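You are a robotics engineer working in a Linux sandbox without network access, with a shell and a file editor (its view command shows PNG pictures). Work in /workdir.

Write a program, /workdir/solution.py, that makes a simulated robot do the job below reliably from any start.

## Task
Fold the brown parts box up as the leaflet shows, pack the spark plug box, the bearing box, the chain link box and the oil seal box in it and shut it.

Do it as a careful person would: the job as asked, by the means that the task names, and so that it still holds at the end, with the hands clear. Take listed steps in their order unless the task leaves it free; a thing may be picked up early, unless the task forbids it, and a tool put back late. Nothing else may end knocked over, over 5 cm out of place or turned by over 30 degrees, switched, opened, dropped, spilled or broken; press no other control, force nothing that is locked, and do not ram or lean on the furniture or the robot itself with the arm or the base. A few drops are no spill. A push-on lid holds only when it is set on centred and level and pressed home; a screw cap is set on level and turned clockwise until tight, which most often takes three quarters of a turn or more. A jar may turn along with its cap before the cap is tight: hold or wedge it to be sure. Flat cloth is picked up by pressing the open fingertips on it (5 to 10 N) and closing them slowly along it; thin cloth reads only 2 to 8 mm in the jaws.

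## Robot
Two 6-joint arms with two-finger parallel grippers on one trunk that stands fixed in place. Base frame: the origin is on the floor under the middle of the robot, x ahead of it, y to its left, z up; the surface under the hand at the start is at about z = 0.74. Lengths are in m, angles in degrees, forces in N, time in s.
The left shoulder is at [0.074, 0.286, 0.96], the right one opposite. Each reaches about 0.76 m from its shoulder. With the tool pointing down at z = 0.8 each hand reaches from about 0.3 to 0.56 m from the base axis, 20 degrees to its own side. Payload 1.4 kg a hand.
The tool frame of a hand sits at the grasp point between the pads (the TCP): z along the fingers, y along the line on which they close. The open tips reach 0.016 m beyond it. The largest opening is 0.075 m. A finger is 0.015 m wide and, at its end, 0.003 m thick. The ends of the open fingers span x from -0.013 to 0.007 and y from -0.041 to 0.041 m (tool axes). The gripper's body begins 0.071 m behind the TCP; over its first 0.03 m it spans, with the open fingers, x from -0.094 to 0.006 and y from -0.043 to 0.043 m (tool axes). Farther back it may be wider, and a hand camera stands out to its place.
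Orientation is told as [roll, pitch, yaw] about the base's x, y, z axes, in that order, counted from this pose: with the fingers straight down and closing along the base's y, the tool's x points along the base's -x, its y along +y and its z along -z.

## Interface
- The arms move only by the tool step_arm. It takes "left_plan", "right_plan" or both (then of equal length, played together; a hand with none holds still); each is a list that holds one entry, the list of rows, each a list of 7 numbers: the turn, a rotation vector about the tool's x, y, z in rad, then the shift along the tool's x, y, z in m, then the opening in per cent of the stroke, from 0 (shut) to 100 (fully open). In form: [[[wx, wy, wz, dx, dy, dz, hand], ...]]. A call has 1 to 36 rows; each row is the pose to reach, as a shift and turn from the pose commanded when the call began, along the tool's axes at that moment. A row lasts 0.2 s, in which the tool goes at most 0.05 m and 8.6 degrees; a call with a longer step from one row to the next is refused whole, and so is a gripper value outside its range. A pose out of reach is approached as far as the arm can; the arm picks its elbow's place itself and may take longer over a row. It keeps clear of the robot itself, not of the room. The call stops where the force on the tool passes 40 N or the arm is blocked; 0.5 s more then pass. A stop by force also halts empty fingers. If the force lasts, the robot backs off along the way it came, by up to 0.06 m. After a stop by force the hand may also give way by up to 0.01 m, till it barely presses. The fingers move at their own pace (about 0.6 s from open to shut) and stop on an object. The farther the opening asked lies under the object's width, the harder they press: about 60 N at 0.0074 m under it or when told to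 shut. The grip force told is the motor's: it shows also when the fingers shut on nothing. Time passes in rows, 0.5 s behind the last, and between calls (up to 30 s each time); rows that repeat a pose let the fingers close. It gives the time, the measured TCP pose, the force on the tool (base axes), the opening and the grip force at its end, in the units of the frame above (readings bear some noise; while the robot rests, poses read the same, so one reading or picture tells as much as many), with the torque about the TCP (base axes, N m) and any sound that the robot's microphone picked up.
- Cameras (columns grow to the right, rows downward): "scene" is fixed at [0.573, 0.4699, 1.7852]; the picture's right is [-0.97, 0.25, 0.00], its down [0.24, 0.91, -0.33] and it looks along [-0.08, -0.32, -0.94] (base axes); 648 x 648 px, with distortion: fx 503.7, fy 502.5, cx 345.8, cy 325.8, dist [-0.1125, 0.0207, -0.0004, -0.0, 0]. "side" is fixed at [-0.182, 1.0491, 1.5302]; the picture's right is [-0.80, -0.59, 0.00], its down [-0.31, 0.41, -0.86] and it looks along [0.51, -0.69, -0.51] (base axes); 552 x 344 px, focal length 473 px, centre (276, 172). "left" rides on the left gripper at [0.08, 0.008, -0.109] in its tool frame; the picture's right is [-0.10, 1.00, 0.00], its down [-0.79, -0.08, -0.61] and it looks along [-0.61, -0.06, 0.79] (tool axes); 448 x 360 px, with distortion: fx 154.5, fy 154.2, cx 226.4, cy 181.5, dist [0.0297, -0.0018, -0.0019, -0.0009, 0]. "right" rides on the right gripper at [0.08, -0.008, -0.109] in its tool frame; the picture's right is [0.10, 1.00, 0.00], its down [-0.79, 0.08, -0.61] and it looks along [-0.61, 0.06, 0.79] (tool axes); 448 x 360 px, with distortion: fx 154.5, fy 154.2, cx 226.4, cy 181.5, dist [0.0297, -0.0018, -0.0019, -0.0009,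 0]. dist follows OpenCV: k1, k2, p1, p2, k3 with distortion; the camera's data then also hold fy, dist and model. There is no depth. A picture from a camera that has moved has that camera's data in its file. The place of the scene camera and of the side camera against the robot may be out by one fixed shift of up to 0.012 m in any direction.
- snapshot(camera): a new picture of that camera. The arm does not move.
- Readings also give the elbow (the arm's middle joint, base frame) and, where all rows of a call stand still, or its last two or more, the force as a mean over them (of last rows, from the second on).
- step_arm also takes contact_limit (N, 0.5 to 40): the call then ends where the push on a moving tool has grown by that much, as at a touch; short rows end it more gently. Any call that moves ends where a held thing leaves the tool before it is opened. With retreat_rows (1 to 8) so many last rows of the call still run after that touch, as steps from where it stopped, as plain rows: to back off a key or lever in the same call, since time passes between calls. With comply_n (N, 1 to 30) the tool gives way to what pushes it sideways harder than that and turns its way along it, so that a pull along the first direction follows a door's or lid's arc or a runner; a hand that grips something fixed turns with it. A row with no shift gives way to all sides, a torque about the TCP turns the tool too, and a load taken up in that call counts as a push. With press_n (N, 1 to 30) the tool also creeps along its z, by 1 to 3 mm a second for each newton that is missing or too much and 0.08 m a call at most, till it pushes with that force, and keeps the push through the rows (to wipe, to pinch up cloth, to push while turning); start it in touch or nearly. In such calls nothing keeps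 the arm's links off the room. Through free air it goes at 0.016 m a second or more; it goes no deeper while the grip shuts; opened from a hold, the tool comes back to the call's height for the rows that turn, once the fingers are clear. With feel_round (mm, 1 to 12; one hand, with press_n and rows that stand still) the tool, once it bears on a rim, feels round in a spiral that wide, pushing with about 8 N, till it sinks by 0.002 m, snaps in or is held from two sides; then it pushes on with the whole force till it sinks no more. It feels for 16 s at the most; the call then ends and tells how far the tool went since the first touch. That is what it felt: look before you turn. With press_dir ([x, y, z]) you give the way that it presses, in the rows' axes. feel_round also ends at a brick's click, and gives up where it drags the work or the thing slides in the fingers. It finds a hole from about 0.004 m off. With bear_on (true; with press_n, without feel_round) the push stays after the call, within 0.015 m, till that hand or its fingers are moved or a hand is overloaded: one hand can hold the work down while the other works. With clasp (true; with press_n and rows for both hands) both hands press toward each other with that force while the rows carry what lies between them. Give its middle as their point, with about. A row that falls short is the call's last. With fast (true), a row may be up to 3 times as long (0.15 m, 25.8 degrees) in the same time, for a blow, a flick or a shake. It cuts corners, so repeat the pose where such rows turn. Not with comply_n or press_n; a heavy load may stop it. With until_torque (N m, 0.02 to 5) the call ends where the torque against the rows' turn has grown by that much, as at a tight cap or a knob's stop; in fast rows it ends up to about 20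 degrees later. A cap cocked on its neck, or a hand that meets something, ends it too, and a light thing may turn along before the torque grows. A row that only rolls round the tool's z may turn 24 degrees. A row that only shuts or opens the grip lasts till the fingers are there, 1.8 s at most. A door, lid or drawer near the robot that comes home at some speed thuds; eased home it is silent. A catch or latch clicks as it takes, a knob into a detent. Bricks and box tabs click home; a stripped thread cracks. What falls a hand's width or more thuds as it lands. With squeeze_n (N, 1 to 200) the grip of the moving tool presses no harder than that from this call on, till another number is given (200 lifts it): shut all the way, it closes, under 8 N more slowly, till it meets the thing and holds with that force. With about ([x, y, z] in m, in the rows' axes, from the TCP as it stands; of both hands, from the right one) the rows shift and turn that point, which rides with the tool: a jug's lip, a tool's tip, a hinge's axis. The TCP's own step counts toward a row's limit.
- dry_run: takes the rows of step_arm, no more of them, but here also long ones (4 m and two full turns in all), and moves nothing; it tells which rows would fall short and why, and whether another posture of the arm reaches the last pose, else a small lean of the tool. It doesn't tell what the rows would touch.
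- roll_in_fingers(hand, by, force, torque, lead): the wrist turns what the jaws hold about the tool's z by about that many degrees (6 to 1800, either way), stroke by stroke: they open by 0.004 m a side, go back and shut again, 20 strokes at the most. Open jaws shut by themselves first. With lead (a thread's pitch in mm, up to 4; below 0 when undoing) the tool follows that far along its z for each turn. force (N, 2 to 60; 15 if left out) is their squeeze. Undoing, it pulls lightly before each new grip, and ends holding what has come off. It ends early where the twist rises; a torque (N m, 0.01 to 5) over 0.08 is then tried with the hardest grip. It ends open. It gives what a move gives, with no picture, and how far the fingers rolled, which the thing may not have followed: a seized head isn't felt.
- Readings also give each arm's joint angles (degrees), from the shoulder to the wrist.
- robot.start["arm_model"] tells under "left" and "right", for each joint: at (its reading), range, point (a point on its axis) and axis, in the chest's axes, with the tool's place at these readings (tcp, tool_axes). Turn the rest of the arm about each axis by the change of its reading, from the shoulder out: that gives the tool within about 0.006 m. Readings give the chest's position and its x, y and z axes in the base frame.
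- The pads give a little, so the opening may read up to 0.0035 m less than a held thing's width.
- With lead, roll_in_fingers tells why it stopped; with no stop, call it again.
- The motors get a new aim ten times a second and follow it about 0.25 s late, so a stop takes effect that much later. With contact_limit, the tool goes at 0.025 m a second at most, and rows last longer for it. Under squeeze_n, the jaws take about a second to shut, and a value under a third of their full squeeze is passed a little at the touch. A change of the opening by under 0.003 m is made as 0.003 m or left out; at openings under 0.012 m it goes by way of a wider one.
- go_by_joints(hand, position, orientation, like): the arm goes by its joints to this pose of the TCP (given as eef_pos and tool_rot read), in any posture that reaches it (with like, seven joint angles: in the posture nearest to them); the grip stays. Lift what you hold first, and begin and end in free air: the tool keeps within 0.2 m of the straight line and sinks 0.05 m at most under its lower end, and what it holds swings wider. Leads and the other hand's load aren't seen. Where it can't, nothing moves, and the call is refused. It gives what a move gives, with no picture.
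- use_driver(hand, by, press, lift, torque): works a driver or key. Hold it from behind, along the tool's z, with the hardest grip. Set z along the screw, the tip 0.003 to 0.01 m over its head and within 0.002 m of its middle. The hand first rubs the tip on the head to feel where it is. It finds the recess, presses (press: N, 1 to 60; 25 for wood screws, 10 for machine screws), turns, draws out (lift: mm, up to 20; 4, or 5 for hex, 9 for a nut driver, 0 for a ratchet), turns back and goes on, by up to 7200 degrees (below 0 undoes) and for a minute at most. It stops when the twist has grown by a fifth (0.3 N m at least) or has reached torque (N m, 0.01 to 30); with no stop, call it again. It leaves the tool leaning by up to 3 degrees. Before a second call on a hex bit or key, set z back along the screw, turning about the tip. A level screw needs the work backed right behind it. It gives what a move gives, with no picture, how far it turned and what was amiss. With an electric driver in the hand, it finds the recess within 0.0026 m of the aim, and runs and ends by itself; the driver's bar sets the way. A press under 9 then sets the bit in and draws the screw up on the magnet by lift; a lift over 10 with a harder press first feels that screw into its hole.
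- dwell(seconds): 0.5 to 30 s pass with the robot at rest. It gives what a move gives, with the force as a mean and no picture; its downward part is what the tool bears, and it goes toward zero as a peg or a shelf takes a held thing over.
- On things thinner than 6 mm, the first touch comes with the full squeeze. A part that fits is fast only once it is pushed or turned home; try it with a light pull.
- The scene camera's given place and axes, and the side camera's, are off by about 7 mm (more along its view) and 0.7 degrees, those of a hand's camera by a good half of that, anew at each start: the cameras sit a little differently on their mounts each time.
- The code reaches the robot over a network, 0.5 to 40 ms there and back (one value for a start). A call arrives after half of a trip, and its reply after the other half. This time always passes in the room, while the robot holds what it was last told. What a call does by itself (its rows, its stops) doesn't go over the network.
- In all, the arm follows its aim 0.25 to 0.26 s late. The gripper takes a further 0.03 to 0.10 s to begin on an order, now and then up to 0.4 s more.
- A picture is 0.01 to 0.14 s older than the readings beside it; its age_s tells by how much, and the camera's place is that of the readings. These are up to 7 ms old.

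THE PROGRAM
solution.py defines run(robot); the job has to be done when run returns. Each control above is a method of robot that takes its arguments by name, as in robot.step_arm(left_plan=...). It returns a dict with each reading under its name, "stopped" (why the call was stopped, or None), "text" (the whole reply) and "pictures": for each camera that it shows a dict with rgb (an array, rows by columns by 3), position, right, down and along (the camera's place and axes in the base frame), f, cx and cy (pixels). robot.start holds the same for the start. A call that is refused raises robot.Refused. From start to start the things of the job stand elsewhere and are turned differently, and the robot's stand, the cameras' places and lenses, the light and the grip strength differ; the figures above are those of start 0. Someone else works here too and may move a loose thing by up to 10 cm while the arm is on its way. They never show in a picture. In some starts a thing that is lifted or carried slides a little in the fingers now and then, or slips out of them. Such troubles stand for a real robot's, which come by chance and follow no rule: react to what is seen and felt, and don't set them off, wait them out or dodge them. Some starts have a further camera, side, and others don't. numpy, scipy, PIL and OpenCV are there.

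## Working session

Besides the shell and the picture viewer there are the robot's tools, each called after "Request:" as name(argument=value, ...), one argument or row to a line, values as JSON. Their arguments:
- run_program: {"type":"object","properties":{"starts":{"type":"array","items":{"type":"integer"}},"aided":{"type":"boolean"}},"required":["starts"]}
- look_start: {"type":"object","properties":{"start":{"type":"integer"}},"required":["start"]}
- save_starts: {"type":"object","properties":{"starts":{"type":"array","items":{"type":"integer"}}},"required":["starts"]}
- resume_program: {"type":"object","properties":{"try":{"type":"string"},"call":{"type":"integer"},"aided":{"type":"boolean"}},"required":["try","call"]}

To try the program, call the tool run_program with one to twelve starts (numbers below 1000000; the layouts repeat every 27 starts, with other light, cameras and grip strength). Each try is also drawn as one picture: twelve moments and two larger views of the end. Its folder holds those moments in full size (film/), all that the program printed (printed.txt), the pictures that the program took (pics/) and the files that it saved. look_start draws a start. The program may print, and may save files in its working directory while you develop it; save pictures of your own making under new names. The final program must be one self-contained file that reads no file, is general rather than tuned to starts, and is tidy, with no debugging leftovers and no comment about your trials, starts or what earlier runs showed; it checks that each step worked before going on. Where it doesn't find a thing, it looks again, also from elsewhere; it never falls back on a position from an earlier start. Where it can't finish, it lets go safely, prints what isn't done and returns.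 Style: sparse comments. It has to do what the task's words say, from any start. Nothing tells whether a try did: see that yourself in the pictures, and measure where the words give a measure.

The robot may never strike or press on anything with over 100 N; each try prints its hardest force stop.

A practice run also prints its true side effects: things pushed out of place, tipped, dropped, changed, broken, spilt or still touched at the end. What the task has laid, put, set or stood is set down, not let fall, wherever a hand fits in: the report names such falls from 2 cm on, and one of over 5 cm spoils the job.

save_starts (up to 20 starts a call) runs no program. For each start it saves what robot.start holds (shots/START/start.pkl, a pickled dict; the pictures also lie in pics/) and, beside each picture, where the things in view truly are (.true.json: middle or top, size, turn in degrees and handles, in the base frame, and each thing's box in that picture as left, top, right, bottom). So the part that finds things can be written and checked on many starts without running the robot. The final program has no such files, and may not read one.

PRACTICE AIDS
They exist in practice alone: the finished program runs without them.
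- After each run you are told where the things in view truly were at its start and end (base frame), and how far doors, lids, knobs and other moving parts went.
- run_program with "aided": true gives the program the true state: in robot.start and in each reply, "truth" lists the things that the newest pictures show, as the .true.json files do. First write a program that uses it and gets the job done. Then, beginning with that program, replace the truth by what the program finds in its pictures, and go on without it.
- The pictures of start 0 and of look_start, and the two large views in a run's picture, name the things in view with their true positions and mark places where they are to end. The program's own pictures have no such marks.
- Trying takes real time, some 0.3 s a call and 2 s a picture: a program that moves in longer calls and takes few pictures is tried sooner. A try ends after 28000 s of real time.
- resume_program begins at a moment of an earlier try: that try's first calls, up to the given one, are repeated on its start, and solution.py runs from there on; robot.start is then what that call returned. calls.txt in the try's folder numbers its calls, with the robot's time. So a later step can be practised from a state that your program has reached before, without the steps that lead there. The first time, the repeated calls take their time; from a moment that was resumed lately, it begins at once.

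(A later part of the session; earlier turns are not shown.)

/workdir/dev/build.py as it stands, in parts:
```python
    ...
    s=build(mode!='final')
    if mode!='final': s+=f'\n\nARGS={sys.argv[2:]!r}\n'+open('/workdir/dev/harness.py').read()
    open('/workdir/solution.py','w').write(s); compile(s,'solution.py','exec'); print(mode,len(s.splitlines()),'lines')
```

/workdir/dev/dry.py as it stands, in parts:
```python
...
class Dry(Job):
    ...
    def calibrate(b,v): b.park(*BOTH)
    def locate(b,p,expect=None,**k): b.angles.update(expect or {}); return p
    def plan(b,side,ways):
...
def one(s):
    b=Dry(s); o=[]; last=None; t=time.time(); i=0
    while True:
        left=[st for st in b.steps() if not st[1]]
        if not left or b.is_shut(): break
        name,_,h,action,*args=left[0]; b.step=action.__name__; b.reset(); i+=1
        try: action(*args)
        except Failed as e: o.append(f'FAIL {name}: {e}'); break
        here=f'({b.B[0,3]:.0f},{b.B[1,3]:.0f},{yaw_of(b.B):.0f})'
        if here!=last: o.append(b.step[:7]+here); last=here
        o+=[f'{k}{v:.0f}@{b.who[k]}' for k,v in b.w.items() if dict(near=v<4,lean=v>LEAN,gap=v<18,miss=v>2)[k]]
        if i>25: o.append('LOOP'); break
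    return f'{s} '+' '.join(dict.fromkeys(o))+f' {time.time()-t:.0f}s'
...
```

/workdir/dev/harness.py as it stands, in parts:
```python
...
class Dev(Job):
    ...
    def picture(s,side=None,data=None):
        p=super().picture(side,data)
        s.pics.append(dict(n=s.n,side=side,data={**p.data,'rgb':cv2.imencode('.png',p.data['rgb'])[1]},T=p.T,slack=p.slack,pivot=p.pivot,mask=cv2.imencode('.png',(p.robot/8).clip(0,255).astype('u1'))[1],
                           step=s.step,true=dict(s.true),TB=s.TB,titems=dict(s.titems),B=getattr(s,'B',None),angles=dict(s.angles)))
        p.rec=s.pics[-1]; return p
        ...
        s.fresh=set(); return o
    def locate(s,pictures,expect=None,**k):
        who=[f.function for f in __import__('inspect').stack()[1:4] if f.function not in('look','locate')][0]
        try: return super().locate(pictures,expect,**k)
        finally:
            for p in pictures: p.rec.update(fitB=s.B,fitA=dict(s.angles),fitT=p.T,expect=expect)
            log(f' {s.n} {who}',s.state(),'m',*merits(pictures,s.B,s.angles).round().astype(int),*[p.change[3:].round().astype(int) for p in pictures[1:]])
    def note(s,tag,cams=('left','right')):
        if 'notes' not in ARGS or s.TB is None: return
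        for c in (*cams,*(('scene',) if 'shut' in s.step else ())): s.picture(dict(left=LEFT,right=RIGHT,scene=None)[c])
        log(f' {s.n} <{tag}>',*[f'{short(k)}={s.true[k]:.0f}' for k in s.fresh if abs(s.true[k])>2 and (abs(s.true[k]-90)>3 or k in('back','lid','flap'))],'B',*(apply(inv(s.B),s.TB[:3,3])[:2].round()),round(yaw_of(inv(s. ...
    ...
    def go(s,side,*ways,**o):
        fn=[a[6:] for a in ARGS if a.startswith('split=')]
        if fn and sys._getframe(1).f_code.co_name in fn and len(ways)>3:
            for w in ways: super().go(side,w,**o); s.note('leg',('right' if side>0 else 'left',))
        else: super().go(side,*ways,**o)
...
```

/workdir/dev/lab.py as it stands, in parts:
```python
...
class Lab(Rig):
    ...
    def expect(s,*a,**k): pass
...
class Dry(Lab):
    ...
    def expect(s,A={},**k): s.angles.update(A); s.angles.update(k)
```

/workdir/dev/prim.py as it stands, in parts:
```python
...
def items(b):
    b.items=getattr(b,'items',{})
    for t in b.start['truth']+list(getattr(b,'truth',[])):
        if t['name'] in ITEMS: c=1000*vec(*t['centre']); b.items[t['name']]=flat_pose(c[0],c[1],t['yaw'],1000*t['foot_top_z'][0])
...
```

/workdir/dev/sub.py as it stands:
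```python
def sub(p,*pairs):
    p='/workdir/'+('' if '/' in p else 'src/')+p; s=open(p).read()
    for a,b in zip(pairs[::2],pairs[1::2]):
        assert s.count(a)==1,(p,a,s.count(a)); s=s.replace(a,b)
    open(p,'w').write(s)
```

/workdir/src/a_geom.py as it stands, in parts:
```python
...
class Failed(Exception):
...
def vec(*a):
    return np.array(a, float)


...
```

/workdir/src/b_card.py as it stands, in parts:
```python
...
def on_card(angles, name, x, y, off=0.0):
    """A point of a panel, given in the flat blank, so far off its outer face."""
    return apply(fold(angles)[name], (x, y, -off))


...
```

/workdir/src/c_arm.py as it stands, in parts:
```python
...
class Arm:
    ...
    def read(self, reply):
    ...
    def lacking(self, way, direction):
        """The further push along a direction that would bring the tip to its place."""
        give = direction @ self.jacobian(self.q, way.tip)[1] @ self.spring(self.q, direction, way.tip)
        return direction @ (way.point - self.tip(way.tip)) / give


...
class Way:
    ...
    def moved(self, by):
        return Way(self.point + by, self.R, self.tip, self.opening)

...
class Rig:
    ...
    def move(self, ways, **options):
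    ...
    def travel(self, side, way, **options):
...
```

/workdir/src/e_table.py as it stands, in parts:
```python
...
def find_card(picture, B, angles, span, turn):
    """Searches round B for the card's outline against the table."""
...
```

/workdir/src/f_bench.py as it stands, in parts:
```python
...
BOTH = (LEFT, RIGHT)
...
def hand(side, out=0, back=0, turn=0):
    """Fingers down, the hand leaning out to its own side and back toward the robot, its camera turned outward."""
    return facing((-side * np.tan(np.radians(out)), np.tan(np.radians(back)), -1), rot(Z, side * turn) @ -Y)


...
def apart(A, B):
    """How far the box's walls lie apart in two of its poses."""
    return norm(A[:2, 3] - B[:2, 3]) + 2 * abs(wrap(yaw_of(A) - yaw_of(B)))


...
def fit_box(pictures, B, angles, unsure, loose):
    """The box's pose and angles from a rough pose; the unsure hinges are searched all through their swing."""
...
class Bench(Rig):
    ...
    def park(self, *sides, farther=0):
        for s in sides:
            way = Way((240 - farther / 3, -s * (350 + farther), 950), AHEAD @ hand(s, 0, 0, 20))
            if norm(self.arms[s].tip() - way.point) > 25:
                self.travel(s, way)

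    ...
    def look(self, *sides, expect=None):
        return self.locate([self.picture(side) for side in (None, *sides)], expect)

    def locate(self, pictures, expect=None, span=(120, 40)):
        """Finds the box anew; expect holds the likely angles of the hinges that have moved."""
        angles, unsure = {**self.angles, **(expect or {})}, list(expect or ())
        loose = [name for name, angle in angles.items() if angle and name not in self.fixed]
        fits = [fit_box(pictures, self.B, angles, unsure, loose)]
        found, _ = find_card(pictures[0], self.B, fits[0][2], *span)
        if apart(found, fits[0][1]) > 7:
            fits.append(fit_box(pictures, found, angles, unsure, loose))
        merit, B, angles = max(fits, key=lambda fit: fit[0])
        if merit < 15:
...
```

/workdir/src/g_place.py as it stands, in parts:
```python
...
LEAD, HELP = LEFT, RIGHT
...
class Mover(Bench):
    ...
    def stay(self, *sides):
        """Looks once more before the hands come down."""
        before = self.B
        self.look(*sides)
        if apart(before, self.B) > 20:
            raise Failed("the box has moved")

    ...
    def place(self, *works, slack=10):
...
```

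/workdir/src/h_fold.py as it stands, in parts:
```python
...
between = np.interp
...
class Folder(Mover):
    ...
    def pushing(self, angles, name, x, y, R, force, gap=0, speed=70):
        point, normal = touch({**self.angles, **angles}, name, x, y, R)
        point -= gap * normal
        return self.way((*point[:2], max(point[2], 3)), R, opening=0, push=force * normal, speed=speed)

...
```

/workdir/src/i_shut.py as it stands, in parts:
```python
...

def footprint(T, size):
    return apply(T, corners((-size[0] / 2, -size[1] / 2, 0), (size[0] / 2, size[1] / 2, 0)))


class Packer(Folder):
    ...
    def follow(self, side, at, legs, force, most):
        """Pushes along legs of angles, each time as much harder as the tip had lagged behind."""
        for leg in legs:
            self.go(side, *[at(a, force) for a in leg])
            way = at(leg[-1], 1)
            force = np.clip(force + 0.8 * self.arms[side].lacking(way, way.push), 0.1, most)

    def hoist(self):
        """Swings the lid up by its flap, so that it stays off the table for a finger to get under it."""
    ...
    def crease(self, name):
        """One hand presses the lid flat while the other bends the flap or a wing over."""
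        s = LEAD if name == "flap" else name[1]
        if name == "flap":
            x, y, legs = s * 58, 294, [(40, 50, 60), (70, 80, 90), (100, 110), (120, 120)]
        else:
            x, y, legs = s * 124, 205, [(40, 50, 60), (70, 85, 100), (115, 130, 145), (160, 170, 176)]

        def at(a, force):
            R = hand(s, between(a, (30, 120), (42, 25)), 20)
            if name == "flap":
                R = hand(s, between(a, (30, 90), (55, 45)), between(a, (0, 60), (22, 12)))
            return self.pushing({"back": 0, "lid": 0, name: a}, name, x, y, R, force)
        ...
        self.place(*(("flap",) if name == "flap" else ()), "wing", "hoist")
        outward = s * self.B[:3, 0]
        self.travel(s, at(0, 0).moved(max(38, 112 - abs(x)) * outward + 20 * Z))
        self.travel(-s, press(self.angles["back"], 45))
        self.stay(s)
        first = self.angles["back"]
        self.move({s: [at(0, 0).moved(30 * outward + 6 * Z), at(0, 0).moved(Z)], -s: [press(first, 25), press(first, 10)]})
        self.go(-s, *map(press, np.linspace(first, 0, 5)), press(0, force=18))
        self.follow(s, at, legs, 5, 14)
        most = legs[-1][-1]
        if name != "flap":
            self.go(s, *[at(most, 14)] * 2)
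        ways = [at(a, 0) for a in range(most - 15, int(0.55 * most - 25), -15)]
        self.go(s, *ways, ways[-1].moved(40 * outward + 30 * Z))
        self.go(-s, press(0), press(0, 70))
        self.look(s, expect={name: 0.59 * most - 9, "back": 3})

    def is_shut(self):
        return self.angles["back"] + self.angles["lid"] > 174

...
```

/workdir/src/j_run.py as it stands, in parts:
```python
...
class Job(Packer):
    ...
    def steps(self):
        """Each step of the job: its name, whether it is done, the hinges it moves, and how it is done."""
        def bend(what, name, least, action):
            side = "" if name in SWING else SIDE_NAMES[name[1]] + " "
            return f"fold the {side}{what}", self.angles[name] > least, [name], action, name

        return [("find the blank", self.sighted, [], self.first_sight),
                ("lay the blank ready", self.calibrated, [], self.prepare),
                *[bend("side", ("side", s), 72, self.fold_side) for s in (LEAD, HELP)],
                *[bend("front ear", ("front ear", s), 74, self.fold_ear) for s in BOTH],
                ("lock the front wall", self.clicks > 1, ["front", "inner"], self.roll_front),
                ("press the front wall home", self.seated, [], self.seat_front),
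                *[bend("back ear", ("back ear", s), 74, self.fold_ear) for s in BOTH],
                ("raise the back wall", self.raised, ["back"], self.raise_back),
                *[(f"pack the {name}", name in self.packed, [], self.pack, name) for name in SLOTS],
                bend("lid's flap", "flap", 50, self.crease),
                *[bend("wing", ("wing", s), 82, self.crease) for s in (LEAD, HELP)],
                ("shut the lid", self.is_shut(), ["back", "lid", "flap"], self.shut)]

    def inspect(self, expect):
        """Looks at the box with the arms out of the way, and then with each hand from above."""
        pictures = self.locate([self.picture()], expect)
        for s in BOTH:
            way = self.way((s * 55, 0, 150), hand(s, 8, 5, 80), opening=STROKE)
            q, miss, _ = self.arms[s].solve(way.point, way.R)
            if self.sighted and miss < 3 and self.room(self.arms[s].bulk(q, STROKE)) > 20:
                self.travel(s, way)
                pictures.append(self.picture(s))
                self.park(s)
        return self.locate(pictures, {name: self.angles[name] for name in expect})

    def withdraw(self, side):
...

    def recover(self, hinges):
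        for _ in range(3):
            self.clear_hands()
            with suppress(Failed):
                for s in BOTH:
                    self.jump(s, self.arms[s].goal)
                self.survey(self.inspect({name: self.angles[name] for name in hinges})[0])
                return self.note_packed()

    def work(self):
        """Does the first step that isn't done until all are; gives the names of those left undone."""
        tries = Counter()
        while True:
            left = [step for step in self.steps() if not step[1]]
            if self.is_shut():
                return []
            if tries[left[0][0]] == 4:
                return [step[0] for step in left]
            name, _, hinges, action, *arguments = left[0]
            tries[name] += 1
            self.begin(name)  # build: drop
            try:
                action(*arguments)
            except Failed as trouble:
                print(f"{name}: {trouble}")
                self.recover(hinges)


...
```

View /tmp/m.png

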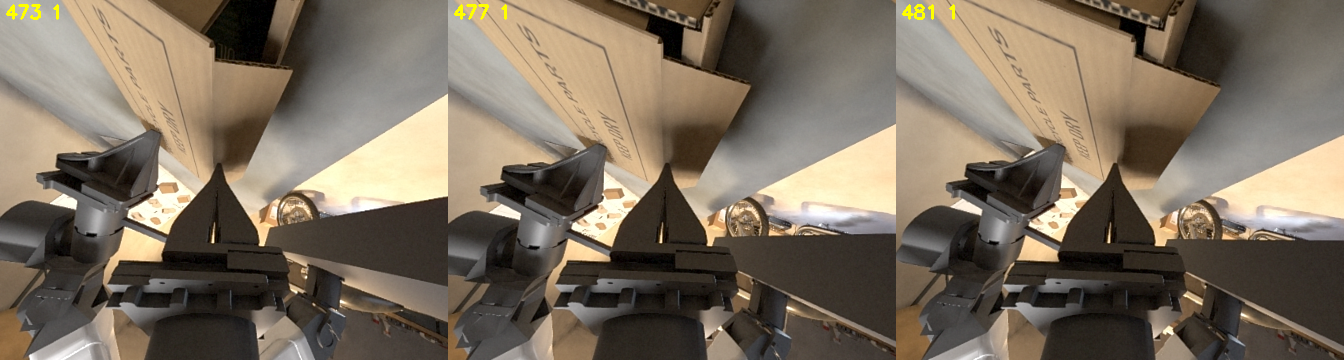

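```bash
cd /workdir; PYTHONPATH=dev python - <<'E'
from sub import sub
s=open('/workdir/src/i_shut.py').read()
a=s.index('    def is_shut(self')
s=s[:a]+'''    def ajar(self):
        return 180 - self.angles["back"] - self.angles["lid"]

    def on_lid(self, ajar, force, along=0, reach=45, gap=0, speed=60):
        way = self.pushing({"back": 87, "lid": 93 - ajar}, "lid", LEAD * 25, 122.7 + reach, hand(LEAD, 38), force, gap, speed)
        way.push = way.push + along * self.B[:3, 1]
        return way

    def bring_over(self):
        """Swings the lid over until its wings are in, while the other hand holds the box down by a wall."""
        s, wall, Rw = LEAD, vec(HELP * 87, -45, 52), hand(HELP, 55, 10)

        def at(a, force, gap=0):
            R, back = hand(s, between(a, (90, 152, 175), (55, 38, 15)), between(a, (10, 80), (15, 0))), min(a - bent, 90)
            return self.pushing({"back": back, "lid": a - back}, "lid", s * between(a, (80, 120), (78, 35)), 207.7, R, force, gap, 80)

        if self.angles["back"] < 7:
            self.hoist()
        self.place("shut", slack=4)
        bent, outward = max(0, self.angles["lid"]), s * self.B[:3, 0]
        self.travel(s, at(180 - self.ajar(), 0, 4 + bent / 4).moved(45 * outward + 15 * Z))
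        self.travel(HELP, self.way(wall + (HELP * 10, 0, 30), Rw, opening=0))
        self.stay(s)
        first = 180 - self.ajar()
        self.go(HELP, self.way(wall + 3 * Z, Rw, speed=60), self.way(wall, Rw, push=-22 * Z))
        behind = at(first, 0, 4 + bent / 4)
        self.go(s, behind.moved(40 * outward), behind, *[at(a, between(a, (80, 100), (1.5, 2.5))) for a in np.arange(first, 135, 10)])
        self.follow(s, at, [(138, 145), (152,)], 3, 8)
        self.go(s, *[self.on_lid(30, 150 / r, 80 / r, r) for r in (75, 60, 45)], self.on_lid(30, 3.5))
        self.go(HELP, self.way(wall, Rw), self.way(wall + (HELP * 45, -15, 20), Rw))
        self.look(*BOTH, expect={"back": 90, "lid": 58})
        if not 15 < self.ajar() < 45:
            raise Failed("the wings haven't gone in")

    def tuck(self):
        """Carries the flap's edge in over the front wall with a finger, and lowers the lid onto it."""
        R, ajar, inside = hand(HELP, 35, 20, 90), self.ajar(), -55 + 2 * self.attempt

        def edge(a, force=0, off=0):
            _, y, z = on_card({"back": 87, "lid": 93 - ajar, "flap": a}, "flap", 0, 301)
            return self.way((0, min(y - off, inside), max(z - 6, 62)), R, push=(0, force, -0.2 * force), speed=60)

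        def holding(z, force):
            return self.way((0, inside, z), R, push=force * Y, speed=40)

        bends = np.linspace(self.angles["flap"], ajar + 78, 5)
        self.travel(HELP, edge(bends[0], off=24))
        self.move({LEAD: [self.on_lid(30, 3.5 + 0.6 * k, -0.4 * k) for k in range(5)], HELP: [edge(a, 1.2 * k) for k, a in enumerate(bends)]})
        self.note("flap in")  # build: drop
        force = 4.5
        for ajar, press, z in ((28, 6, 66), (25, 8, 61)):
            self.move({LEAD: [self.on_lid(ajar, press, -2, speed=20)], HELP: [holding(z, force)]})
            force = np.clip(force + 0.8 * self.arms[HELP].lacking(holding(z, 0), self.B[:3, 1]), 2, 10)
        self.note("held")  # build: drop
        self.move({LEAD: [self.on_lid(a, press, -2, speed=20) for a, press in ((25, 8), (19, 14), (13, 17))],
                   HELP: [holding(z, force) for z in (61, 59, 58)]})
        self.note("down")  # build: drop
        self.move({LEAD: [self.on_lid(13, 12)] * 3, HELP: [self.way(p, R) for p in ((0, inside - 4, 62), (0, -80, 68), (HELP * 10, -85, 105))]})

    def shut(self):
        if self.ajar() > 20:
            self.bring_over()
            self.tuck()
        else:
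            self.travel(LEAD, self.on_lid(self.ajar(), 0, gap=40))
            self.stay(LEAD)
        self.note("alone")  # build: drop
        self.go(LEAD, *[self.on_lid(a, force, reach=reach, speed=30) for a, force, reach in ((10, 12, 45), (2, 18, 45), (2, 18, 45))])
        self.note("pressed")  # build: drop
        self.go(LEAD, *[self.on_lid(2, 0, gap=gap) for gap in (0, 15, 70)])
        self.park(*BOTH)
        self.inspect(*LID_STATES)
        if self.ajar() > 6:
            raise Failed("the lid has sprung up")
'''
open('/workdir/src/i_shut.py','w').write(s)
sub('i_shut.py','''

def footprint(''','''LID_STATES = [{"back": 88, "lid": 90, "flap": 88}, {"back": 48, "lid": 45, "flap": 55}, {"back": 25, "lid": 0, "flap": 55}]


def footprint(''','[(40, 50, 60), (70, 80, 90), (100, 110), (120, 120)]','[(40, 50, 60), (70, 80, 90), (100,), (108, 108)]','self.follow(s, at, legs, 5, 14)','self.follow(s, at, legs, 5, 10 if name == "flap" else 14)')
sub('f_bench.py','''        return self.locate([self.picture(side) for side in (None, *sides)], expect)

    def locate(self, pictures, expect=None, span=(120, 40)):
        """Finds the box anew; expect holds the likely angles of the hinges that have moved."""
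        angles, unsure = {**self.angles, **(expect or {})}, list(expect or ())
        loose = [name for name, angle in angles.items() if angle and name not in self.fixed]
        fits = [fit_box(pictures, self.B, angles, unsure, loose)]
        found, _ = find_card(pictures[0], self.B, fits[0][2], *span)
        if apart(found, fits[0][1]) > 7:
            fits.append(fit_box(pictures, found, angles, unsure, loose))
''','''        return self.locate([self.picture(side) for side in (None, *sides)], expect or {})

    def locate(self, pictures, *guesses):
        """Finds the box anew; a guess holds likely angles of the hinges that have moved."""
        fits = []
        for guess in guesses:
            angles, unsure = {**self.angles, **guess}, list(guess)
            loose = [name for name, angle in angles.items() if angle and name not in self.fixed]
            fits.append(fit_box(pictures, self.B, angles, unsure, loose))
            found, _ = find_card(pictures[0], self.B, fits[-1][2], 120, 40)
            if apart(found, fits[-1][1]) > 7:
                fits.append(fit_box(pictures, found, angles, unsure, loose))
''')
sub('j_run.py','''    def inspect(self, expect):
        """Looks at the box with the arms out of the way, and then with each hand from above."""
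        pictures = self.locate([self.picture()], expect)
''','''    def inspect(self, *guesses):
        """Looks at the box with the arms out of the way, and then with each hand from above."""
        pictures = self.locate([self.picture()], *guesses)
''','''        return self.locate(pictures, {name: self.angles[name] for name in expect})
''','''        return self.locate(pictures, *guesses)
''','''            return f"fold the {side}{what}", self.angles[name] > least, [name], action, name
''','''            return f"fold the {side}{what}", self.angles[name] > least, [now(name)], action, name

        def now(*names):
            return {name: self.angles[name] for name in names}
''','"""Each step of the job: its name, whether it is done, the hinges it moves, and how it is done."""','"""Each step of the job: its name, whether it is done, how it may leave the hinges if it fails, and how it is done."""',
'self.sighted, [], self','self.sighted, [{}], self','self.calibrated, [], self','self.calibrated, [{}], self',
'["front", "inner"], self.roll_front','[now("front", "inner"), {"front": 52, "inner": 52}], self.roll_front','self.seated, [], self','self.seated, [{}], self','self.raised, ["back"], self','self.raised, [now("back")], self',
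'self.packed, [], self','self.packed, [{}], self','"flap", 50, self.crease','"flap", 40, self.crease','self.is_shut(), ["back", "lid", "flap"], self.shut','self.ajar() <= 6, LID_STATES, self.shut',
'def recover(self, hinges):','def recover(self, guesses):','self.inspect({name: self.angles[name] for name in hinges})[0]','self.inspect(*guesses)[0]',
'            if self.is_shut():\n','            if self.ajar() <= 6:\n','name, _, hinges, action','name, _, guesses, action','self.recover(hinges)','self.recover(guesses)',
'''            tries[name] += 1
''','''            self.attempt = tries[name]
            tries[name] += 1
''')
sub('dev/harness.py','def locate(s,pictures,expect=None,**k):','def locate(s,pictures,*expect):','super().locate(pictures,expect,**k)','super().locate(pictures,*expect)','expect=expect)','expect=expect[0])')
sub('dev/dry.py','def locate(b,p,expect=None,**k): b.angles.update(expect or {}); return p','def locate(b,p,*e): b.angles.update(e[0]); return p','b.is_shut()','b.ajar()<=6',"    step=''","    step=''; attempt=0")
E
grep -n "is_shut" src/*.py; sed -n '/def ajar/,+2p' src/i_shut.py; OMP_NUM_THREADS=1 python dev/dry.py 0 19; python dev/build.py dev notes once ck=072_start6/ck_438
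```

```text
    def ajar(self):
        return 180 - self.angles["back"] - self.angles["lid"]

0 prepare(460,32,-90) fold_ea(380,0,-80) crease(316,0,-72) shut(360,0,-82) 31s
19 prepare(460,0,-90) fold_ea(380,0,-90) crease(320,0,-90) shut(380,0,-90) 33s
dev 1940 lines
```

Request:
resume_program(
  try="072_start6",
  call=438,
  aided=true,
)

```text
start 6: the program ran to its end; ended at 821 s after 64 calls; force stops 0; side effects: none; picture: runs/077_start6/film.png
truly, at the start (base frame, m): brown parts box middle [0.481, 0.172, 0.741], turned -90.0 degrees; spark plug box middle [0.259, -0.231, 0.76], turned -13.0 degrees; brown parts box inside top [0.482, 0.172, 0.743], turned -90.0 degrees; bearing box middle [0.342, -0.249, 0.758], turned -13.0 degrees; chain link box middle [0.285, -0.118, 0.758], turned -13.0 degrees; oil seal box middle [0.368, -0.136, 0.757], turned -13.0 degrees; order board middle [0.316, -0.184, 0.744], turned -13.0 degrees; brown parts box right front ear middle [0.383, 0.051, 0.741], turned to -0.0 degrees (shut 90.0, open 0.0); brown parts box inner wall middle [0.326, 0.173, 0.741], turned to -0.0 degrees (shut 90.0, open 0.0); brown parts box wall top middle [0.355, 0.173, 0.741], turned to -0.0 degrees (shut 90.0, open 0.0); brown parts box front wall middle [0.383, 0.173, 0.741], turned to -0.0 degrees (shut 90.0, open 0.0); brown parts box right side middle [0.48, 0.05, 0.741], turned to 0.0 degrees (shut 90.0, open 0.0); brown parts box left front ear middle [0.384, 0.295, 0.741], turned to -0.0 degrees (shut 90.0, open 0.0); brown parts box right back ear middle [0.577, 0.05, 0.741], turned to 0.0 degrees (shut 90.0, open 0.0); brown parts box left side middle [0.481, 0.294, 0.741], turned to 0.0 degrees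 (shut 90.0, open 0.0); brown parts box back wall middle [0.578, 0.172, 0.741], turned to -0.0 degrees (shut 90.0, open 0.0)
truly, at the end (base frame, m): brown parts box inside top [0.384, 0.05, 0.743], turned -92.0 degrees; oil seal box middle [0.363, -0.001, 0.751], turned -3.0 degrees; order board middle [0.316, -0.185, 0.744], turned -12.0 degrees; brown parts box left side middle [0.386, 0.146, 0.767], turned to 90.1 degrees (shut 90.0, open 0.0); brown parts box left lid wing middle [0.391, 0.14, 0.77], turned to 94.5 degrees (shut 90.0, open 0.0); brown parts box wall top middle [0.314, 0.052, 0.793], turned to 84.5 degrees (shut 90.0, open 0.0); brown parts box front wall middle [0.311, 0.052, 0.767], turned to 89.5 degrees (shut 90.0, open 0.0); brown parts box inner wall middle [0.318, 0.052, 0.768], turned to 94.7 degrees (shut 90.0, open 0.0); brown parts box lid flap middle [0.322, 0.052, 0.765], turned to 84.6 degrees (shut 90.0, open 0.0); brown parts box left back ear middle [0.453, 0.115, 0.767], turned to 89.5 degrees (shut 90.0, open 0.0); brown parts box lid middle [0.39, 0.049, 0.789], turned to 95.1 degrees (shut 90.0, open 0.0); brown parts box right side middle [0.379, -0.046, 0.767], turned to 91.5 degrees (shut 90.0, open 0.0); brown parts box back wall middle [0.455, 0.047, 0.767], turned to 87.7 degrees (shut 90.0, open 0.0)
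truly, parts that move: brown parts box right front ear turns from 90 (shut) to 0 (open) degrees: -0 at the start, -0 to 89.6 on the way, 89.6 at the end; brown parts box inner wall turns from 90 (shut) to 0 (open) degrees: -0 at the start, -0 to 94.7 on the way, 94.7 at the end; brown parts box wall top turns from 90 (shut) to 0 (open) degrees: -0 at the start, -0 to 84.5 on the way, 84.5 at the end; brown parts box front wall turns from 90 (shut) to 0 (open) degrees: -0 at the start, -0 to 89.5 on the way, 89.5 at the end; brown parts box right side turns from 90 (shut) to 0 (open) degrees: 0 at the start, 0 to 91.5 on the way, 91.5 at the end; brown parts box left front ear turns from 90 (shut) to 0 (open) degrees: -0 at the start, -0 to -0 on the way, -0 at the end; brown parts box right back ear turns from 90 (shut) to 0 (open) degrees: 0 at the start, 0 to 89.9 on the way, 89.9 at the end; brown parts box left side turns from 90 (shut) to 0 (open) degrees: 0 at the start, 0 to 90.4 on the way, 90.1 at the end
```

```bash
cd /workdir; cat > dev/ls_ <<'E'
#!/bin/bash
# ls_ from : the newest runs' logs from a call on, without the wall angles
n=$(ls -d /workdir/runs/* | tail -1 | xargs basename | cut -d_ -f1)
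for d in /workdir/runs/${n}_*; do echo "== $(basename $d)"; /workdir/dev/lc $(basename $d) $1 ${2:-9999} 220 | sed -E 's/ (Lbe|Rbe|front|inner|Ls|Rs|Lfe|Rfe|top|Lw|Rw)=[-0-9/]+//g'; done
E
chmod +x dev/ls_; dev/ls_ 460
```

```text
== 077_start6
 468 bring_over box(379,55,-91) err(-6,-7,1.0) back=91/90 lid=58/59 flap=58/58
 473 <flap in> back=90 lid=59 flap=103 B 6.0 7.0 -1.0 l[-24. 36. 76.]F[-1. -4. 6.] r[ 2. -56. 69.]F[ 6. -6. 1.]
 478 <held> back=90 lid=64 flap=105 B 6.0 7.0 -1.0 l[-23. 35. 73.]F[0. 4. 7.] r[ 2. -56. 59.]F[-0. -3. 3.]
 482 <down> back=90 lid=80 flap=106 B 6.0 7.0 -1.0 l[-23. 31. 60.]F[-1. 1. 12.] r[ 5. -58. 54.]F[ 0. -4. -0.]
 486 <alone> back=89 lid=86 flap=93 B 5.0 5.0 -1.0 l[-26. 32. 58.]F[ 0. -1. 5.] r[ 8. -82. 106.]F[-3. 3. -3.]
 490 <pressed> back=90 lid=92 flap=88 B 5.0 5.0 -1.0 l[-27. 29. 51.]F[-2. -1. 16.] r[ 10. -84. 105.]F[-3. 3. -2.]
 494 inspect box(376,56,-91) err(-6,-7,0.7) back=88/88 lid=93/95 flap=72/85
 500 inspect box(376,56,-91) err(-6,-8,0.8) back=87/88 lid=93/95 flap=72/85
END 502 t=821 undone []
```

```bash
cd /workdir; wc -l src/*; ls; ls dev; cat dev/build.py
```

```text
      0 src/__pycache__
    110 src/a_geom.py
     68 src/b_card.py
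    305 src/c_arm.py
    269 src/d_eye.py
    120 src/e_table.py
    223 src/f_bench.py
    179 src/g_place.py
    222 src/h_fold.py
    216 src/i_shut.py
    108 src/j_run.py
   1820 total
dev
pics
runs
shots
solution.py
src
start0
__pycache__
base.py
bot0.py
build.py
cal0.pkl
cal0.py
cal1.py
cal2.py
cal3.py
dry.py
exp.py
fing.py
flatfit.py
handview.py
harness.py
items_test.py
l2
lab.py
lay.py
layouts.pkl
lc
ll
ls_
mont.py
offs.pkl
prim.py
re_look.py
show.py
sub.py
tmpl.py
view.py
vis.py
import glob,re,sys
def build(keep=False):
    out=[]
    for f in sorted(glob.glob('/workdir/src/*.py')):
        L=[l for l in open(f) if '# build: drop' not in l or (keep and not l.startswith('from '))]
        out.append(''.join(L).strip('\n'))
    return '\n\n\n'.join(out)+'\n'
if __name__=='__main__':
    mode=sys.argv[1] if len(sys.argv)>1 else 'final'
    s=build(mode!='final')
    if mode!='final': s+=f'\n\nARGS={sys.argv[2:]!r}\n'+open('/workdir/dev/harness.py').read()
    open('/workdir/solution.py','w').write(s); compile(s,'solution.py','exec'); print(mode,len(s.splitlines()),'lines')wc: src/__pycache__: Is a directory
```

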